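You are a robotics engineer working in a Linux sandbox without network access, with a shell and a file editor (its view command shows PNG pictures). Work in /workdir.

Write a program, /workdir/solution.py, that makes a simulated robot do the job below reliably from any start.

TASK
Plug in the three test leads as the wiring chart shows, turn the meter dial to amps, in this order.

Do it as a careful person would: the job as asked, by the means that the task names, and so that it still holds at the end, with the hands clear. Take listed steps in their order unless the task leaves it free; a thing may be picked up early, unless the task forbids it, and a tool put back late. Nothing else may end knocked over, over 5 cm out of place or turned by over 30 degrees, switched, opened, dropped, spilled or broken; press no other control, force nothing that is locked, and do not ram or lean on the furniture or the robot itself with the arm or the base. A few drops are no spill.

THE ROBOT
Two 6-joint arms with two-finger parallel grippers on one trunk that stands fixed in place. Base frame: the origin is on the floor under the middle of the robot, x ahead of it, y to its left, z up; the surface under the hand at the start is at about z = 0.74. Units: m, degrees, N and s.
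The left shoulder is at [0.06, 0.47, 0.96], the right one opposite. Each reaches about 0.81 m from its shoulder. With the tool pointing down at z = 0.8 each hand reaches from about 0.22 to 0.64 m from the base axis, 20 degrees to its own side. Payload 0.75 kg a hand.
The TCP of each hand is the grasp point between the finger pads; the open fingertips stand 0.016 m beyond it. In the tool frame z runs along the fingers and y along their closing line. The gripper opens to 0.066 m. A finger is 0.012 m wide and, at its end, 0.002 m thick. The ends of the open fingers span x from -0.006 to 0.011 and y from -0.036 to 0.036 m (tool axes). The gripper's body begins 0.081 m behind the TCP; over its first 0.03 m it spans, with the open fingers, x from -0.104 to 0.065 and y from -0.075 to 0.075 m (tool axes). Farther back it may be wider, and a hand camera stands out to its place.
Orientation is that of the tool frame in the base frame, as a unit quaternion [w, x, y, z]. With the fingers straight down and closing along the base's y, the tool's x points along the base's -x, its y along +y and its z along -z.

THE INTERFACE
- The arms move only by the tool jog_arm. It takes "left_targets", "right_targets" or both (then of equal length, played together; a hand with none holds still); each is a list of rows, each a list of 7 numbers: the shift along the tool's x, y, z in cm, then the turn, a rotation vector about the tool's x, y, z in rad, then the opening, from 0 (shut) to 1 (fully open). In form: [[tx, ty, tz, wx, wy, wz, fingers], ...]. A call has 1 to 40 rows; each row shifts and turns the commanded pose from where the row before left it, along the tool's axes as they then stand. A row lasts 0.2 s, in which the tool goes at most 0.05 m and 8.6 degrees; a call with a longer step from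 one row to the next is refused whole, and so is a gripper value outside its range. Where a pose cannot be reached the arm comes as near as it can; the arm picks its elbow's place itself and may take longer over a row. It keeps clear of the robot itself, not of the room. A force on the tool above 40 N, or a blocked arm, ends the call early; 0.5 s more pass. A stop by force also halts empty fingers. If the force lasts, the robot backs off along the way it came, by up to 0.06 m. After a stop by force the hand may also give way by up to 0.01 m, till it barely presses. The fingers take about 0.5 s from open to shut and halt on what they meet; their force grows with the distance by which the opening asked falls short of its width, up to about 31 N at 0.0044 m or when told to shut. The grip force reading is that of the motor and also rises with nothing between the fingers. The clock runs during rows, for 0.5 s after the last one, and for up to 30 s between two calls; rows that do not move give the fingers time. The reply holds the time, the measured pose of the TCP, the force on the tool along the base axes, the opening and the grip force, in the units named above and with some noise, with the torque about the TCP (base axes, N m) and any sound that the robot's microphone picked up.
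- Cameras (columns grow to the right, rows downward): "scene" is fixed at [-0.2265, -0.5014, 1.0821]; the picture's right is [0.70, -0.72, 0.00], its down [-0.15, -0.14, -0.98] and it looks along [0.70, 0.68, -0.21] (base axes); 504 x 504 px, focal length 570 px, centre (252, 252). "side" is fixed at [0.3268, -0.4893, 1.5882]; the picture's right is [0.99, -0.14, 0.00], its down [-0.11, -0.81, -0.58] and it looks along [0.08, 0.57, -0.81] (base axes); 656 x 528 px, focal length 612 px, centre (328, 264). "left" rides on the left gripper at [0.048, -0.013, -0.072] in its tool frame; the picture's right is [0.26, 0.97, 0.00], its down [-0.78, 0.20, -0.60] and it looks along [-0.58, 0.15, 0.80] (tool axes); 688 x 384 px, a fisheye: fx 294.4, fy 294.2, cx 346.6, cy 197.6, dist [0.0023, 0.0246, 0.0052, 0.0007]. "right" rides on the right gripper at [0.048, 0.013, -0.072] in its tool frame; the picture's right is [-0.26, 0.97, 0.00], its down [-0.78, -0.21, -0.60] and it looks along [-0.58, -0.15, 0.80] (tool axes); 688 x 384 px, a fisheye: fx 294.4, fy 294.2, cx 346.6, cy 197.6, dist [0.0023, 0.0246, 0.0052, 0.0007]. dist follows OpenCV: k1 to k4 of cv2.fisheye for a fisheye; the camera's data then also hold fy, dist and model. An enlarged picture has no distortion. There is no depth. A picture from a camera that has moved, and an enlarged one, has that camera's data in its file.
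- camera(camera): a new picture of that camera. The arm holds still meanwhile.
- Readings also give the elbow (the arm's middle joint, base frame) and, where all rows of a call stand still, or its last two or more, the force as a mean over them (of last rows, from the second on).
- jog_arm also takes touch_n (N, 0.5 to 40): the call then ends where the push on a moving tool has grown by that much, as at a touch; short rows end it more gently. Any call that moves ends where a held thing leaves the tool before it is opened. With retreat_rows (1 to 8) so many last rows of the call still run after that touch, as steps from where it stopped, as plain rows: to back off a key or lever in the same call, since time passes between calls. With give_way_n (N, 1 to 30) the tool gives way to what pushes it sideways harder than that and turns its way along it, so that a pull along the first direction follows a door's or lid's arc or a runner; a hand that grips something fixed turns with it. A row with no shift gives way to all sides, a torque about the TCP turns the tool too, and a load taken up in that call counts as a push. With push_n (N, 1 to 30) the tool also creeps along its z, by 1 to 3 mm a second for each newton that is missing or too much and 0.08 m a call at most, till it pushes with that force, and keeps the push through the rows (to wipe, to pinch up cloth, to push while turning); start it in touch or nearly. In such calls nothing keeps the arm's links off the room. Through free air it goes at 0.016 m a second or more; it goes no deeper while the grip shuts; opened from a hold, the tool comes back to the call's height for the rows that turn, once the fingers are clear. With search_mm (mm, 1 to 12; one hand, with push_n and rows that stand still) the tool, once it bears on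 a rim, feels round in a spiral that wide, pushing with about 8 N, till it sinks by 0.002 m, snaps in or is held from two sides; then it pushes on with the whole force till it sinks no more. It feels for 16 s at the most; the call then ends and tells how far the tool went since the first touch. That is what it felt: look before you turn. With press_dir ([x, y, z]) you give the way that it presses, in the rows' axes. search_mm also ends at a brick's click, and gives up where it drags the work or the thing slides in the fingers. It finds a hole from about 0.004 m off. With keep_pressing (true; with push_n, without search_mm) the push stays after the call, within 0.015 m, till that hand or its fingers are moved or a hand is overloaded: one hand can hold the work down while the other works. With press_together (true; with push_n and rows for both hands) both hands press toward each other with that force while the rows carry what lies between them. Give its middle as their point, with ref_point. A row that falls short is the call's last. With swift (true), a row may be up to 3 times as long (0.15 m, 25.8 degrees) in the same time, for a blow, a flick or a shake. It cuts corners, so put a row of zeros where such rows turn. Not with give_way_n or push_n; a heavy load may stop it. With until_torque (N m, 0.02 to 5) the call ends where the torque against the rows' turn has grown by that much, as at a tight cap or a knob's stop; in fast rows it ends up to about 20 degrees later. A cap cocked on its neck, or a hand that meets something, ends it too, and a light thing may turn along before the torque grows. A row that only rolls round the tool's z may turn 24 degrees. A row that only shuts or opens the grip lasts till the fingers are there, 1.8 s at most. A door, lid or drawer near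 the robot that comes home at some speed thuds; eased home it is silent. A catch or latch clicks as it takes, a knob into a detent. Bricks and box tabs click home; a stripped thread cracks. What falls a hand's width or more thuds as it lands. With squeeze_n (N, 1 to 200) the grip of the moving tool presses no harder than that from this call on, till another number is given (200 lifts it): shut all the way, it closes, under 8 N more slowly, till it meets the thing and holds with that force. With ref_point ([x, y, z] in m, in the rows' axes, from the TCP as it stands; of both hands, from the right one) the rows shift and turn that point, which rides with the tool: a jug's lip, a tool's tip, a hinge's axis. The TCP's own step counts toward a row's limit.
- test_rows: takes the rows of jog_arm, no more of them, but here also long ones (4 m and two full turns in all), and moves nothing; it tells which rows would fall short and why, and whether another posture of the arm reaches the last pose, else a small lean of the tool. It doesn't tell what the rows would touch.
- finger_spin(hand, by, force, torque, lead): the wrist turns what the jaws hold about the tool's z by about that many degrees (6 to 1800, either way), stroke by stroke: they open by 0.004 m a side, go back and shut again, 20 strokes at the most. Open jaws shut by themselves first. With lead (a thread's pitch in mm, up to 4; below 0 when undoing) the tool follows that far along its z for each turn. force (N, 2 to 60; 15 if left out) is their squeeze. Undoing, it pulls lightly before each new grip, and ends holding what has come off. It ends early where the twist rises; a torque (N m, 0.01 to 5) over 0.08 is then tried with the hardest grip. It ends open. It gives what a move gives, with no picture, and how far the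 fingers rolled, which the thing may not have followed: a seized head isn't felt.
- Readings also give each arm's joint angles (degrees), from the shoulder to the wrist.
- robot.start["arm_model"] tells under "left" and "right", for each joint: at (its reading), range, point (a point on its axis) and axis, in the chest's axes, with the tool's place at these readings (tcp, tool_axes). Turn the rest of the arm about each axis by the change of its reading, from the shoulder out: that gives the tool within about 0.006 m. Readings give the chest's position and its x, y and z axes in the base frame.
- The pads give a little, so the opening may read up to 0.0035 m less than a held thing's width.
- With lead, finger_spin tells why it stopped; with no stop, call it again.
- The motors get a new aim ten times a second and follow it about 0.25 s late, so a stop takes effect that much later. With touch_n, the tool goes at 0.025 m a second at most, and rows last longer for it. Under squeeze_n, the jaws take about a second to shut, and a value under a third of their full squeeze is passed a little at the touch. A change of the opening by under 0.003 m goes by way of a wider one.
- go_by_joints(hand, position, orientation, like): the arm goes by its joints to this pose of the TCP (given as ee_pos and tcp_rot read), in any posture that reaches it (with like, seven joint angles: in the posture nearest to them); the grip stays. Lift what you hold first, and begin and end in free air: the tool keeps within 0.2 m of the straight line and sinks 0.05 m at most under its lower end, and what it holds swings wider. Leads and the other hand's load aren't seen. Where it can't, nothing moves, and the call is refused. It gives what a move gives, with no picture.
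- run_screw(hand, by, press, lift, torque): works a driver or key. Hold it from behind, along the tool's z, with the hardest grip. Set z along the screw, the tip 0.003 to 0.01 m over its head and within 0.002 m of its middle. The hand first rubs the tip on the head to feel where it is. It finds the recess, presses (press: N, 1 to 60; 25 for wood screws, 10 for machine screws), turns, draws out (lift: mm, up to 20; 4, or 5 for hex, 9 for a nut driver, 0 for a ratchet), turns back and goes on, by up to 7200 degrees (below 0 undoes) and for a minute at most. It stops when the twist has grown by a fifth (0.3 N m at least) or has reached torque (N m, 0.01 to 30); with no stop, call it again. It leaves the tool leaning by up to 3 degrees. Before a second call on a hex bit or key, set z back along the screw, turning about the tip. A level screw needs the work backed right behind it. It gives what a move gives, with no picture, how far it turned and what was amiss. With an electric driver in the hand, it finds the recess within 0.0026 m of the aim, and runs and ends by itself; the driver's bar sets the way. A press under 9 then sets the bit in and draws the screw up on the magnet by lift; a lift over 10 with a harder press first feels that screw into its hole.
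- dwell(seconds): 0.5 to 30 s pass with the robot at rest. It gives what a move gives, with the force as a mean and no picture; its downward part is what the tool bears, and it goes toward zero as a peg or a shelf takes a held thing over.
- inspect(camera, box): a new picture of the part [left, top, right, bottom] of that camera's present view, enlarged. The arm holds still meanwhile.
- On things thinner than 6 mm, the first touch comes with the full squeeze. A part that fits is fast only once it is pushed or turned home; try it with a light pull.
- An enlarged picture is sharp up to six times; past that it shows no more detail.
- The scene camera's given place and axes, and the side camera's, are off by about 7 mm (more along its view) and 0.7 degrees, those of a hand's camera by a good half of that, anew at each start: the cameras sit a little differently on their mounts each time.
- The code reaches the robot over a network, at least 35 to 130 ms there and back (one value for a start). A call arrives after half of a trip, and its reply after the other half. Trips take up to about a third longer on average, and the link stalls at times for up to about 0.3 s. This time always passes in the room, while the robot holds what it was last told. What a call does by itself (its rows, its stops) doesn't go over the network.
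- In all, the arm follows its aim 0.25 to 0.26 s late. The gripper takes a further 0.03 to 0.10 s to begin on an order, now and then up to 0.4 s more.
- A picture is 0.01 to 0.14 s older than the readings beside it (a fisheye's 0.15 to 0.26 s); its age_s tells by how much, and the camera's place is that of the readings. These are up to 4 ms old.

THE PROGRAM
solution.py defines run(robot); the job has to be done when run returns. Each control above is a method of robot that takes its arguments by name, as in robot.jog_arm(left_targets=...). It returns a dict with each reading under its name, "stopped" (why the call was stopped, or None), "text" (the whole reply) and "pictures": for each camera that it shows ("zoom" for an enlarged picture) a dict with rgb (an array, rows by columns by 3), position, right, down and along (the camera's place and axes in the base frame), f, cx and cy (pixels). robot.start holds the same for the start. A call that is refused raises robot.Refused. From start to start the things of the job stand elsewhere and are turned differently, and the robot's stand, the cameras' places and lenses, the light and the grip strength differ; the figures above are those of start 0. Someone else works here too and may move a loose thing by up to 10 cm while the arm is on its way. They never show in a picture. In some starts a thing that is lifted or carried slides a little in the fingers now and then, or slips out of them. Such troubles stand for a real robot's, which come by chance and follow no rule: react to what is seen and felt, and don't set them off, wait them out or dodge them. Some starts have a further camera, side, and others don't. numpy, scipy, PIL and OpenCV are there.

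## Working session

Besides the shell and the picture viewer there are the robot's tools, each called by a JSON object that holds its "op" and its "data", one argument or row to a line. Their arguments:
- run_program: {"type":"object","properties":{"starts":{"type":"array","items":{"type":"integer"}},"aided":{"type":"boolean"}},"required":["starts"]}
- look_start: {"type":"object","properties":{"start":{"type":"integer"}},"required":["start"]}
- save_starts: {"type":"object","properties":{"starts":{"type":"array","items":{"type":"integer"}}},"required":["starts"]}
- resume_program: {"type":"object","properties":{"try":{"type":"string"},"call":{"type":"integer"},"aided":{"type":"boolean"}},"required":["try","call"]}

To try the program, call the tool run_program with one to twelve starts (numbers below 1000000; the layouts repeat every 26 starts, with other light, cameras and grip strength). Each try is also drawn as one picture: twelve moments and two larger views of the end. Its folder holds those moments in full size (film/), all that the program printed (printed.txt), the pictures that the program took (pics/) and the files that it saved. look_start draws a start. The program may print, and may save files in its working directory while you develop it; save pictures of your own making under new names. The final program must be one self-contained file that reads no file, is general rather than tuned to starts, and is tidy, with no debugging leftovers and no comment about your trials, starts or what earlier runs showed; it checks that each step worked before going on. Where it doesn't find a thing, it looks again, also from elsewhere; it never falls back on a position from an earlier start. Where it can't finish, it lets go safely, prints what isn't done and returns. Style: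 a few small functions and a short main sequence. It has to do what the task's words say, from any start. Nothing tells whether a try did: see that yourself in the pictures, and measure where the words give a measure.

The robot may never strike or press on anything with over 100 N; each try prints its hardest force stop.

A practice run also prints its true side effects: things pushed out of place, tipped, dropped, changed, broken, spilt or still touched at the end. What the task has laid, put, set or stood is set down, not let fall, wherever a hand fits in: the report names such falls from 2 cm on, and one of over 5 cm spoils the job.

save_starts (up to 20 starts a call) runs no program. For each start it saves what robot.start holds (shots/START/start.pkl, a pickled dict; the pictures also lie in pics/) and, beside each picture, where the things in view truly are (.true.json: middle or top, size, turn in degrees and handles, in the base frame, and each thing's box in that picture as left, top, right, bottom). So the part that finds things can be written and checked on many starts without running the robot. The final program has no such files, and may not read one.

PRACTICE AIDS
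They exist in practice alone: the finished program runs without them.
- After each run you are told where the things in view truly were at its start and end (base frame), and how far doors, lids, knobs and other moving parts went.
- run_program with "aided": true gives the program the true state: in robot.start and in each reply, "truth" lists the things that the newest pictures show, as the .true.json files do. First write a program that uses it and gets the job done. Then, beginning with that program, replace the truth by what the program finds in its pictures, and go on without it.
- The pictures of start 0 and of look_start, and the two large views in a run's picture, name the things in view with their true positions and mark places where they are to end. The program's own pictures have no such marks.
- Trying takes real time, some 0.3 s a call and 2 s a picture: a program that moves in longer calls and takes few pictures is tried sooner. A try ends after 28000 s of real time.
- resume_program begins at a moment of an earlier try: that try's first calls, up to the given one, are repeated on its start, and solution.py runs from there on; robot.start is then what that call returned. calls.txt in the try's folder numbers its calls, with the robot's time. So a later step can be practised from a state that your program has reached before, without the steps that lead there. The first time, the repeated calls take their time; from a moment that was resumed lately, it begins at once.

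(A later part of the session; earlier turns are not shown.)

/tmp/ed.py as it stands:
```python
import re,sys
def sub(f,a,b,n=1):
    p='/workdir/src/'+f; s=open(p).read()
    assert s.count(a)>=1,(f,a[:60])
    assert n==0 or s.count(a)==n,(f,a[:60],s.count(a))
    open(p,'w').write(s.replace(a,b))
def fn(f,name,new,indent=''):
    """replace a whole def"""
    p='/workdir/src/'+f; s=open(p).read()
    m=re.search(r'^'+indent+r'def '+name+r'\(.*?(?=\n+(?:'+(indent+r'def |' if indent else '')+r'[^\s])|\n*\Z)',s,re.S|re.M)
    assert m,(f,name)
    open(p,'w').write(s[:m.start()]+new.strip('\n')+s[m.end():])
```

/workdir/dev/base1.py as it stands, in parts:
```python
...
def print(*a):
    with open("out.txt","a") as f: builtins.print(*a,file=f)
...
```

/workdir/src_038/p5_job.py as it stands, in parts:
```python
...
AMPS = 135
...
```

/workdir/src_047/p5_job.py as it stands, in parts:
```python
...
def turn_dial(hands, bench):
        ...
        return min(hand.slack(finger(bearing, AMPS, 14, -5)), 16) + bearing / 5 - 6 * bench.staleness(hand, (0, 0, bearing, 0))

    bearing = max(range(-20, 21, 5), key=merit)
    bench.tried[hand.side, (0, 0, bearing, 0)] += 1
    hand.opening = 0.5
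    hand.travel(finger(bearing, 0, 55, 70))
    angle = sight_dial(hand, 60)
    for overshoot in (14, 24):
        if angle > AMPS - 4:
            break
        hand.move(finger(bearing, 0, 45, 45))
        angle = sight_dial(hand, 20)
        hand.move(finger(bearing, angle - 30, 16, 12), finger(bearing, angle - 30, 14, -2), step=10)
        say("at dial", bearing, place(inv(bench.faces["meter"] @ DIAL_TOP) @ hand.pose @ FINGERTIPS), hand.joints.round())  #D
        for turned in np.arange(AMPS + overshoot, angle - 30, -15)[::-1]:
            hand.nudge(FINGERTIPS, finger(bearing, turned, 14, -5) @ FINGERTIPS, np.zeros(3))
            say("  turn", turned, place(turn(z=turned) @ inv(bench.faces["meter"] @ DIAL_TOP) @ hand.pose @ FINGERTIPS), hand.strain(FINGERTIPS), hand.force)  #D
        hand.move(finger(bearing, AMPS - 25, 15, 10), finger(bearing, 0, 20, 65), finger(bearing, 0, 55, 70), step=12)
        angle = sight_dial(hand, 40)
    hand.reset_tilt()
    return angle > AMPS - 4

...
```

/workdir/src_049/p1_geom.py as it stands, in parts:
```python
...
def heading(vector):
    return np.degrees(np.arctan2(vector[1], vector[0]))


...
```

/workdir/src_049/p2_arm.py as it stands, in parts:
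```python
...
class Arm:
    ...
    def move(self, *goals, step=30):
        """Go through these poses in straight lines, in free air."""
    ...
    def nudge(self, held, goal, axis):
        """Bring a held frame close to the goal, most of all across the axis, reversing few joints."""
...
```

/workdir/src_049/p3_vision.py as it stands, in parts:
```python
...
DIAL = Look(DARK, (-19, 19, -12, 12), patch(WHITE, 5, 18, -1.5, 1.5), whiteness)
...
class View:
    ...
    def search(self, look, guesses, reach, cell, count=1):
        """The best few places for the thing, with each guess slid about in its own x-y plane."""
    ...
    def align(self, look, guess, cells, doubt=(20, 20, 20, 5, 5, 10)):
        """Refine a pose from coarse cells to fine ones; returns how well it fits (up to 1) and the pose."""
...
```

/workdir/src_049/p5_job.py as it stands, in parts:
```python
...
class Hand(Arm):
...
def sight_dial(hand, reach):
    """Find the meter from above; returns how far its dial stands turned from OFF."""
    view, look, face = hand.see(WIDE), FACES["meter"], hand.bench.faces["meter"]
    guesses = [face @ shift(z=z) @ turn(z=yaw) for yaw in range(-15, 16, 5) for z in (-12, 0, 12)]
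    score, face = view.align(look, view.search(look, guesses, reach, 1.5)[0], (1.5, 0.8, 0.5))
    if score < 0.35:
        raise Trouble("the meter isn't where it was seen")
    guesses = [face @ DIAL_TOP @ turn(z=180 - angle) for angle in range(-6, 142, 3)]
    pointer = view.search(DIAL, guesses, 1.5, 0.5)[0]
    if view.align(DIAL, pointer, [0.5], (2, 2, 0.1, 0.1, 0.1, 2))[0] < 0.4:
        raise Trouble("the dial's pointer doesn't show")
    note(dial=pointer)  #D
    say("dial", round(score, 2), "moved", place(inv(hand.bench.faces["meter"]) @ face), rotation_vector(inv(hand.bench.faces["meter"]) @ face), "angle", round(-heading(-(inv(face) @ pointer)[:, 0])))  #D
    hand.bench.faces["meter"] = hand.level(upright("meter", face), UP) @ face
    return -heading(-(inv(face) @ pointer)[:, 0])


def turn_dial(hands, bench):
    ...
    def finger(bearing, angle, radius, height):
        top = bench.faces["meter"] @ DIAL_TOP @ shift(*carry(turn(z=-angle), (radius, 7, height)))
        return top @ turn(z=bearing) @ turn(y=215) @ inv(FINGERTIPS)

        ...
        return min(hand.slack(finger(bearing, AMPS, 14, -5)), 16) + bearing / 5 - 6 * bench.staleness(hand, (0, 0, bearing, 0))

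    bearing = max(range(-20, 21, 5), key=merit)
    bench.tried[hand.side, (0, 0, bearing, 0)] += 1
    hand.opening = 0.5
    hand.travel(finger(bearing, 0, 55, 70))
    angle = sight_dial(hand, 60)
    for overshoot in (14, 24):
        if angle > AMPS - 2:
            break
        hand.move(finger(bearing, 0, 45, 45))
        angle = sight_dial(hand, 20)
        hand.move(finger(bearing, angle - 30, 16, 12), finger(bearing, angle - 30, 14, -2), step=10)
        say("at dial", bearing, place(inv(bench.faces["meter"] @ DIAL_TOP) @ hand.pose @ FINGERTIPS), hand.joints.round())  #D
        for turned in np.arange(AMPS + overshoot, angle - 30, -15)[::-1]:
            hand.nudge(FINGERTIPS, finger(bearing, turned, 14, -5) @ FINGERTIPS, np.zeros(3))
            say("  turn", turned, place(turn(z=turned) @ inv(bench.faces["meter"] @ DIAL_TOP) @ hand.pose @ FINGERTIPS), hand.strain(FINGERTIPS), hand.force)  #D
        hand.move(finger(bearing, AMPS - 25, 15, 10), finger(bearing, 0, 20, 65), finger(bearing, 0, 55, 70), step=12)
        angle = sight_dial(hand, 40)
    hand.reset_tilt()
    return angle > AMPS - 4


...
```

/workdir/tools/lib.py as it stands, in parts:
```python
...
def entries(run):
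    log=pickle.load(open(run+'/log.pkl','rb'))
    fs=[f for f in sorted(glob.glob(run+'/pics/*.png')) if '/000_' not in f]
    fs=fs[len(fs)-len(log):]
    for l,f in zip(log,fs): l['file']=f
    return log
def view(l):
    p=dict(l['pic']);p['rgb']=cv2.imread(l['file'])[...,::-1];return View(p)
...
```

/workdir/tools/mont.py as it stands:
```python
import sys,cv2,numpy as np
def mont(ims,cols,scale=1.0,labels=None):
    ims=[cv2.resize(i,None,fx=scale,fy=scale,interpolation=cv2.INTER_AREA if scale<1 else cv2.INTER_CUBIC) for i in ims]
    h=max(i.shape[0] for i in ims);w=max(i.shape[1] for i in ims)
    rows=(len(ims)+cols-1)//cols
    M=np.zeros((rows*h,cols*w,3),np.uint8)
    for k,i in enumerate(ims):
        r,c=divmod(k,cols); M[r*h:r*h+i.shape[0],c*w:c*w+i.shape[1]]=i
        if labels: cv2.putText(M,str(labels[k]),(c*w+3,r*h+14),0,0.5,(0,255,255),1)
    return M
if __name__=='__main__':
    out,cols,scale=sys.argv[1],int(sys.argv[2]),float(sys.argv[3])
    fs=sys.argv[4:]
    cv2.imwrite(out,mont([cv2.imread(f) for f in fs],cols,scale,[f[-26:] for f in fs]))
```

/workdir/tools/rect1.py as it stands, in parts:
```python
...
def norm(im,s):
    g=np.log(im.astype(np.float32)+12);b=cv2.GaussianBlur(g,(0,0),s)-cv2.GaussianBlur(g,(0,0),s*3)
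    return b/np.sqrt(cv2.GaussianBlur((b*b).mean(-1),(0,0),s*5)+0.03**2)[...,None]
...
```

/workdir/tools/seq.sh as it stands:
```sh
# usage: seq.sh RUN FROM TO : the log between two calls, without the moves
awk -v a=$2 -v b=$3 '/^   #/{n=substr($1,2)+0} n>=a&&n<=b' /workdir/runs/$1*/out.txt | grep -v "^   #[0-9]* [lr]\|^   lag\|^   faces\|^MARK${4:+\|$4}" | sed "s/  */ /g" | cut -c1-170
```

```bash
cd /workdir && sh tools/seq.sh 049_start263 105 150 | head -60; sh tools/seq.sh 049_start263 232 243; cat tools/ov.py
```

```text
 #109 pic
 hole jig - 0.1409200726072701
LOOK left [420.6 105.9] {'jig': '(529 11 770|-69)'} ['yellow 0.16 (420 99 752|76)']
PICK yellow (420 99 752|76) right for ('jig', '+') [33. -7. 0. 0.]
 #112 pic
sight yellow 0.68 (422 95 738|79) [ -3.1 -2.8 -14.1] [0.1 0.1 3.1]
 #114 pic
sight yellow 0.7 (423 98 740|79) [ 2.8 -0.2 1.5] [ 0. 0.1 -0.1]
tilt [ 1.8 -0.7 0.3]
 step [-12.7 1. 0.7] [ 0 0 -1] s [ 2 -1 -1] F [ 6 15 11]
 step [-11.2 1.5 0.2] [ 0 0 -1] s [ 4 -3 -1] F [ 5 15 11]
 step [-9.8 1.1 -0. ] [ 0 0 -1] s [ 7 -4 -1] F [ 8 11 7]
 down [-8.5 1.5 -0.1] [ 0 1 -1] s [ 3 -2 -1] F [ 7 12 9]
 step [0.4 0.4 0.4] [0 0 0] s [ 7 -3 -2] F [7 1 0]
 down [0.5 0.5 0.2] [0 0 0] s [ 5 -2 -1] F [ 6 16 11]
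width 10.6
 #125 pic
in hand [-4.7 0.2 0. ] pitch 0.0 tip [ 2.7 0.6 -10.8]
INSERT ('jig', '+') right bearing [ 6. -90.] [ 55. 46. 90. -106. 29. 129.]
 #128 pic
socket 0.69 moved [ -1.5 5.1 -15.4] tilt [1.3 1. 0. ]
 #131 pic
socket 0.69 moved [ 0.8 -0.8 1.1] tilt [ 1.2 1. -0. ]
 step [-7.3 0.8 -1.1] [0 0 0] s [ 1 -1 1] F [ 5 -5 -5]
 step [-4.8 -0.3 -0.2] [1 0 0] s [1 0 1] F [ 4 -2 -4]
 step [-3.4 0. 0.4] [0 0 0] s [1 0 0] F [ 4 -3 -6]
 step [-2.4 -0.1 0.2] [0 0 0] s [ 2 0 -1] F [ 7 -6 -9]
 step [-2.4 -1. -1. ] [0 0 0] s [5 1 0] F [ 7 -6 -9]
 push 3 [-2.3 -0.7 -0.5] [0 0 1] s [6 1 2] F [ 7 -5 -3]
 push 5 [-2.2 -0.8 -0.5] [0 0 1] s [10 2 4] F [ 8 -1 -1]
 push 7 [-2.2 -0.8 -0.5] [0 0 1] s [15 3 6] F [10 -1 -1]
 push 9 [-2.1 -0.8 -0.5] [0 0 1] s [18 4 7] F [12 -3 -2]
 push 11 [-2.1 -0.8 -0.5] [0 0 1] s [23 4 9] F [13 -2 -1]
 #143 pic
socket 0.68 moved [-0. 0.4 0.2] tilt [ 1.1 1.1 -0. ]
touch [-1.9 -0.9 -0.4] on face [ 0. -0.4 -4.8]
 #146 pic
socket 0.7 moved [ 1.6 -0.4 0.6] tilt [1.4 1.1 0. ]
 step [-7.9 -1.1 -0.4] [1 1 1] s [1 1 0] F [ 4 -2 -2]
 step [-5.8 -0.8 -0.1] [1 1 1] s [2 2 0] F [ 3 -3 -2]
 step [-2.7 1.6 1.1] [1 0 1] s [-1 -2 -1] F [ 3 -3 -3]
 step [-2. 1.1 0. ] [1 1 1] s [ 1 -3 -1] F [ 7 -7 -10]
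 #235 pic
 hole supply - 0.2727242718010596
LOOK left [525.7 190.3] {'supply': '(525 180 740|-88)'} ['yellow 0.24 (425 103 745|84)']
 #237 pic
 hole jig - 0.1127210019777329
LOOK left [543.9 12.2] {'jig': '(527 9 770|-68)', 'meter': '(565 -148 776|-83)'} ['yellow 0.13 (426 95 745|85)']
 #239 pic
 hole jig - 0.18081636710907337
LOOK left [425.5 95.4] {'jig': '(528 11 770|-69)'} ['yellow 0.24 (427 97 749|84)']
PICK yellow (427 97 749|84) right for ('jig', '+') [ 33. -7. -12. 0.]
 #242 pic
sight yellow 0.54 (429 93 738|87) [ -4.3 -2.1 -10.3] [0. 0.1 2.9]
TROUBLE #242 the yellow plug isn't where it was seen
# usage: ov.py RUN cols size n n n ...   overlays of the logged fits
from lib import *
run=glob.glob('runs/'+sys.argv[1]+'*')[0]; cols=int(sys.argv[2]); size=int(sys.argv[3]); ns=sys.argv[4:]
ims=[]
E={l['n']:l for l in entries(run)}
for a in ns:
    raw=a.endswith('r'); full=a.endswith('f'); n=int(a.rstrip('rf'))
    l=E[n]; v=view(l); v.pose=l.get('pose',v.pose); it=[]
    if 'plug' in l: it.append((PLUGS[l['colour']],l['plug']))
    if 'pin' in l: it.append((PLUGS['red'],l['tool']@l['pin']@inv(PIN_TIP)))
    if 'face' in l: it.append((FACES[l['socket'][0]],l['face']))
    if 'dial' in l: it.append((DIAL,l['dial']))
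    crop=None if full or not it else 1.3
    if raw: it=[(it[0][0]._replace(parts=[]),it[0][1])]
    im=overlay(v,it,crop,size,1.4)
    cv2.putText(im,str(n),(5,15),0,.5,(0,255,255)); ims.append(im)
while len(ims)%cols: ims.append(0*ims[0])
cv2.imwrite('v/o.png',np.vstack([np.hstack(ims[i:i+cols]) for i in range(0,len(ims),cols)]))
```

```bash
cd /workdir && python3 tools/ov.py 049_start263 3 330 114 125 125r 143f 242 242r && cp v/o.png v/o1.png && sh tools/seq.sh 049_start271 50 70 | grep -v step && python3 tools/ov.py 049_start271 3 330 68 74f 92f 109f
```

```text
 #52 pic
mount left 0.54 [ 5.3 -4.9 -13.4]
 clutter [(302.0, 306.0, 45.0, 45.0), (292.0, 370.0, 38.0, 42.0)]
LOOK left [334.7 204.8] {'supply': '(470 141 740|-80)'} ['red 0.26 (238 241 750|98)', 'yellow 0.24 (306 186 746|95)', 'black 0.13 (348 206 742|101)']
PICK black (348 206 742|101) left for ('supply', '-') [40. 0. 0. 0.]
 #54 pic
mount left 0.66 [ 5.1 -4.6 -13. ]
sight black 0.67 (336 200 738|102) [-3.1 13.3 -3.4] [0. 0.2 1.1]
 #56 pic
sight black 0.57 (339 205 738|104) [ 3.9 -4.1 0. ] [-0.1 0.1 1.3]
tilt [ 3.6 -2.4 -0.4]
 down [-1.9 0.7 0.7] [ 0 0 -1] s [ 1 0 -1] F [10 13 -8]
 down [0.1 0.1 0.3] [0 0 0] s [ 1 0 -1] F [ 8 10 -6]
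width 11.2
 #68 pic
in hand [-3.8 0.1 -0. ] pitch 6.6 tip [ 1.2 -0.8 -7.4]
INSERT ('supply', '-') left bearing [ 9. 90.] [ 56. 36. 108. -77. 42. -51.]
```

View /workdir/v/o1.png

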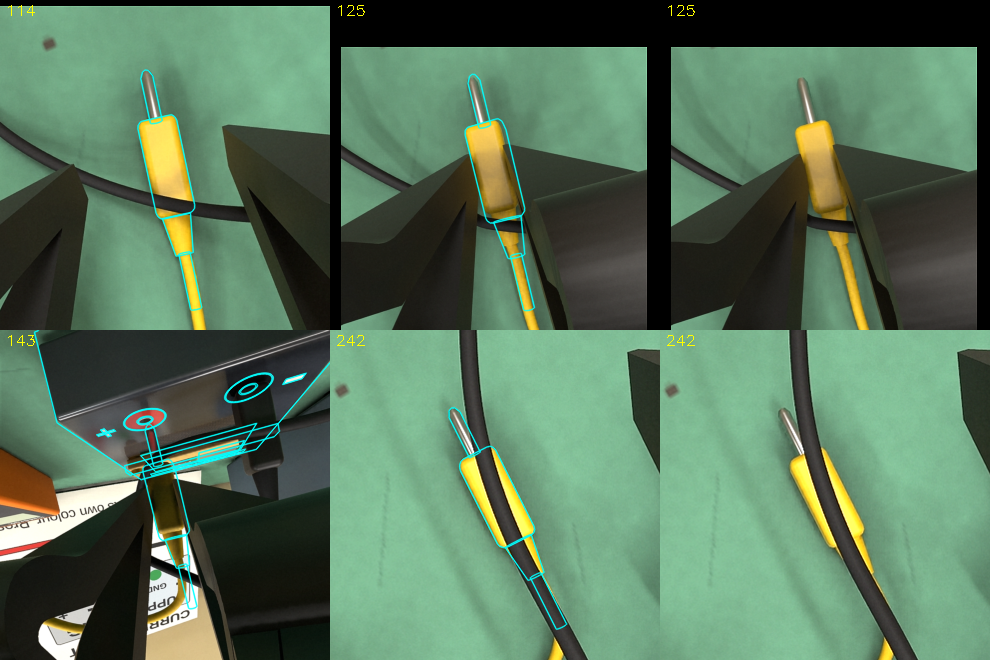

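```bash
cd /workdir && python3 -c "
import cv2
im=cv2.imread('start0/pics/000_scene.png'); print(im.shape)
import glob
a=cv2.imread(sorted(glob.glob('shots/0/pics/*scene*.png'))[0]); b=cv2.imread(sorted(glob.glob('shots/0/pics/*side*.png'))[0])
a=cv2.resize(a[60:330,250:504],None,fx=2.2,fy=2.2,interpolation=cv2.INTER_CUBIC); b=cv2.resize(cv2.rotate(b[230:528,380:656],cv2.ROTATE_90_COUNTERCLOCKWISE),(600,a.shape[0]),interpolation=cv2.INTER_CUBIC)
import numpy as np; cv2.imwrite('v/o.png',np.hstack([a,b]))"; grep -l CRASH runs/04*/out.txt; ls v | grep -i chart
```

```text
(504, 504, 3)
runs/045_start184/out.txt
```

View /workdir/v/o.png

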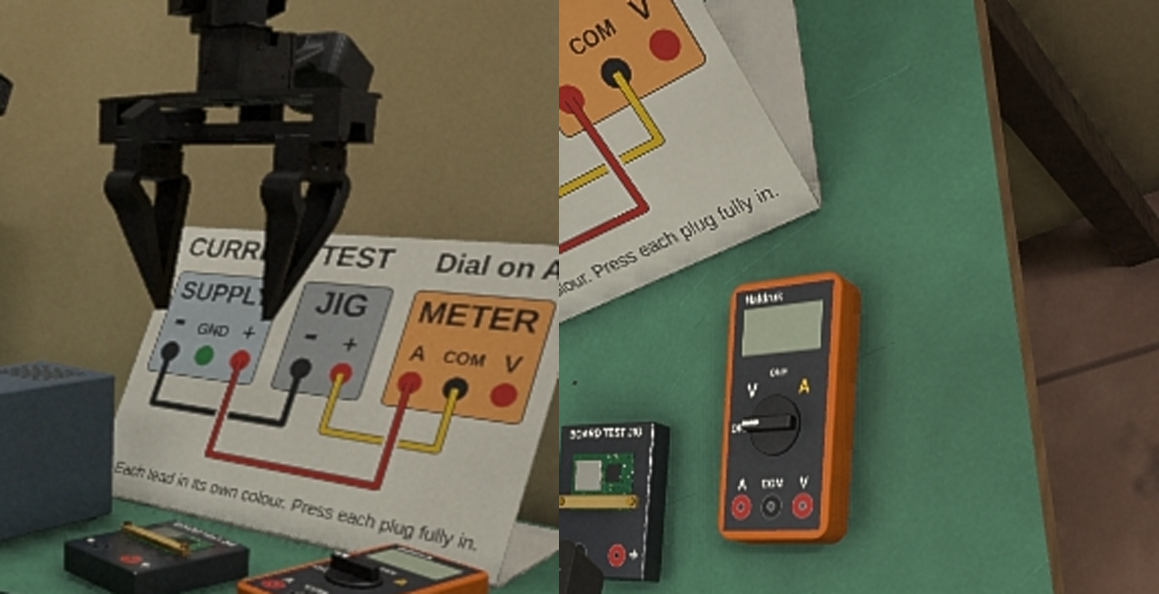

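```bash
cd /workdir && grep -A12 CRASH runs/045_start184/out.txt | tail -3; cat > tools/t27.py <<'EOF'
from lib import *
T={278:133.6, 262:134.7, 255:134.5, 257:134.9, 260:133.7, 261:135, 263:133.9, 264:135, 266:133.6, 268:134, 270:133.5, 271:135,222:129.9}
for s,t in T.items():
    run=glob.glob(f'runs/04[79]_start{s}')[0]
    res=[]
    for l in [l for l in entries(run) if 'dial' in l]:
        v=view(l); v.pose=l['pose']
        sc,p=v.align(DIAL,l['dial'],[0.5],(2,2,.1,.1,.1,2)); sc2,p2=v.align(DIAL,l['dial'],[0.5,0.3],(2,2,.1,.1,.1,10))
        res.append((round(-heading((inv(l['dial'])@p)[:,0]),1),round(-heading((inv(l['dial'])@p2)[:,0]),1),round(float(sc2),2)))
    ang=[int(x.split()[-1]) for x in open(run+'/out.txt') if x.startswith('dial')]
    print(s,t,[(a,round(float(a+r[0]),1),round(float(a+r[1]),1),r[2]) for a,r in zip(ang,res)][1:])
EOF
python3 tools/t27.py; for r in runs/049*; do echo $r $(grep "^  turn\|heard: click" $r/out.txt | head -16 | awk '/click/{printf "C"} /turn/{gsub(/[\[\]]/," "); printf "%d(%.0f,%.0f) ", $2, sqrt($6^2+$7^2+$8^2), sqrt($9^2+$10^2+$11^2)}'); done | cut -c10-
```

```text
    if s.last['time'] > 1300: raise RuntimeError('too long')
                              ^^^^^^^^^^^^^^^^^^^^^^^^^^^^^^
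RuntimeError: too long
278 133.6 [(0, 0.3, 0.5, 0.62), (135, 134.2, 133.8, 0.7)]
262 134.7 [(0, 0.2, 0.4, 0.8), (129, 128.7, 128.8, 0.75), (129, 128.8, 128.8, 0.74), (135, 134.8, 134.8, 0.76)]
255 134.5 [(0, 0.2, 0.5, 0.59), (135, 134.7, 134.9, 0.64)]
257 134.9 [(0, 0.2, 1.4, 0.77), (135, 135.0, 135.1, 0.73)]
260 133.7 [(0, 0.0, 0.1, 0.84), (135, 134.2, 133.8, 0.86)]
261 135 [(0, 0.2, 0.6, 0.78), (132, 133.0, 133.9, 0.8), (135, 134.4, 134.1, 0.78), (135, 134.8, 134.9, 0.77)]
263 133.9 [(0, 0.2, 0.4, 0.64), (135, 134.3, 134.1, 0.68)]
264 135 [(0, 0.1, 0.5, 0.8), (132, 131.2, 131.0, 0.82), (132, 131.3, 131.1, 0.8), (135, 135.0, 135.2, 0.83)]
266 133.6 [(0, 0.2, 0.6, 0.81), (135, 134.0, 133.6, 0.83)]
268 134 [(0, 0.1, 0.6, 0.79), (129, 128.0, 127.5, 0.79), (129, 128.0, 127.6, 0.78), (132, 133.1, 134.4, 0.8)]
270 133.5 [(0, 0.2, 0.8, 0.7), (135, 134.2, 133.9, 0.75)]
271 135 [(0, 0.2, 1.3, 0.73), (135, 134.9, 135.0, 0.79)]
222 129.9 [(0, 0.1, 0.4, 0.85), (132, 130.7, 130.1, 0.86)]
start255 -16(2,4) -1(2,4) 14(3,3) 29(2,5) C44(2,7) 59(3,5) 74(3,3) C89(5,3) 104(4,4) 119(3,4) C134(5,4) 149(6,4)
start257 -16(3,8) -1(4,6) 14(3,4) C29(4,5) 44(3,15) 59(2,6) 74(3,6) C89(5,3) 104(4,2) 119(3,7) C134(3,7) 149(7,14)
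start260 -16(3,19) -1(7,19) 14(8,19) 29(6,18) 44(4,10) C59(3,9) 74(4,8) C89(3,20) 104(2,18) 119(6,14) C134(9,14) 149(11,24)
start261 -16(2,8) -1(2,14) 14(2,4) 29(3,5) 44(5,6) C59(8,8) C74(6,4) 89(8,13) C104(4,4) 119(6,10) 134(9,6) 149(9,11) 114(3,16)
start262 -16(3,8) -1(4,9) 14(3,15) 29(3,6) C44(3,10) 59(4,4) C74(1,11) 89(4,16) 104(2,16) 119(2,13) C134(1,17) 149(2,13) 114(2,15)
start263 -16(5,8) -1(11,10) 14(5,4) 29(3,6) C44(4,14) 59(6,3) 74(5,3) C89(6,9) 104(7,8) 119(6,11) C134(4,14) 149(6,6)
start264 -16(2,14) -1(3,12) 14(2,14) 29(4,11) C44(5,9) 59(5,11) C74(2,12) 89(2,17) 104(2,13) 119(2,11) C134(2,17) 149(5,15) 114(1,14)
start266 -16(3,7) -1(1,5) 14(3,1) 29(4,8) C44(2,2) 59(2,7) 74(2,5) C89(3,5) 104(3,3) C119(2,4) 134(2,10) 149(5,12)
start268 -16(5,8) -1(7,4) 14(8,8) 29(8,16) C44(7,8) 59(6,11) 74(6,12) C89(6,18) 104(5,16) 119(5,5) 134(4,10) C149(5,7) 114(2,12)
start270 -16(2,7) -1(3,4) 14(4,4) C29(4,5) 44(2,12) 59(2,4) 74(3,5) C89(2,4) 104(2,4) 119(2,5) 134(3,4) C149(4,7)
start271 -16(1,4) -1(2,4) 14(2,6) 29(3,4) C44(4,4) 59(3,4) C74(3,7) 89(4,4) 104(6,7) 119(5,2) C134(5,4) 149(8,8)
start278 -16(1,5) -1(1,5) 14(1,3) 29(1,3) C44(3,3) 59(3,10) C74(2,7) 89(4,16) 104(3,11) 119(3,6) C134(5,5) 149(7,9)
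```

```bash
cd /workdir && cat > /tmp/e8.py <<'EOF'
from ed import *
sub('p5_job.py','''    pointer = view.search(DIAL, guesses, 1.5, 0.5)[0]
    if view.align(DIAL, pointer, [0.5], (2, 2, 0.1, 0.1, 0.1, 2))[0] < 0.4:
''','''    score, pointer = view.align(DIAL, view.search(DIAL, guesses, 1.5, 0.5)[0], (0.5, 0.3), (2, 2, 0.1, 0.1, 0.1, 10))
    if score < 0.35:
''')
sub('p5_job.py','''        if angle > AMPS - 2:
            break
        hand.move(finger(bearing, 0, 45, 45))
        angle = sight_dial(hand, 20)
        hand.move(finger(bearing, angle - 30, 16, 12), finger(bearing, angle - 30, 14, -2), step=10)
''','''        if angle > AMPS - 4:
            break
        hand.move(finger(bearing, 0, 45, 45))
        start = sight_dial(hand, 20) - 45
        hand.move(finger(bearing, start, 16, 12), finger(bearing, start, 14, -2), step=10)
''')
sub('p5_job.py','''        for turned in np.arange(AMPS + overshoot, angle - 30, -15)[::-1]:
            hand.nudge(''','''        for turned in np.arange(AMPS + overshoot, start, -15)[::-1]:
            if norm(hand.force) > 27:
                break
            hand.nudge(''')
EOF
python3 /tmp/e8.py && sh tools/build.sh; python3 -c "print([(s,s%26) for s in (265,267,272,273,275,276,277,279,280,282,284,285)])"
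```

```text
[(265, 5), (267, 7), (272, 12), (273, 13), (275, 15), (276, 16), (277, 17), (279, 19), (280, 20), (282, 22), (284, 24), (285, 25)]
```

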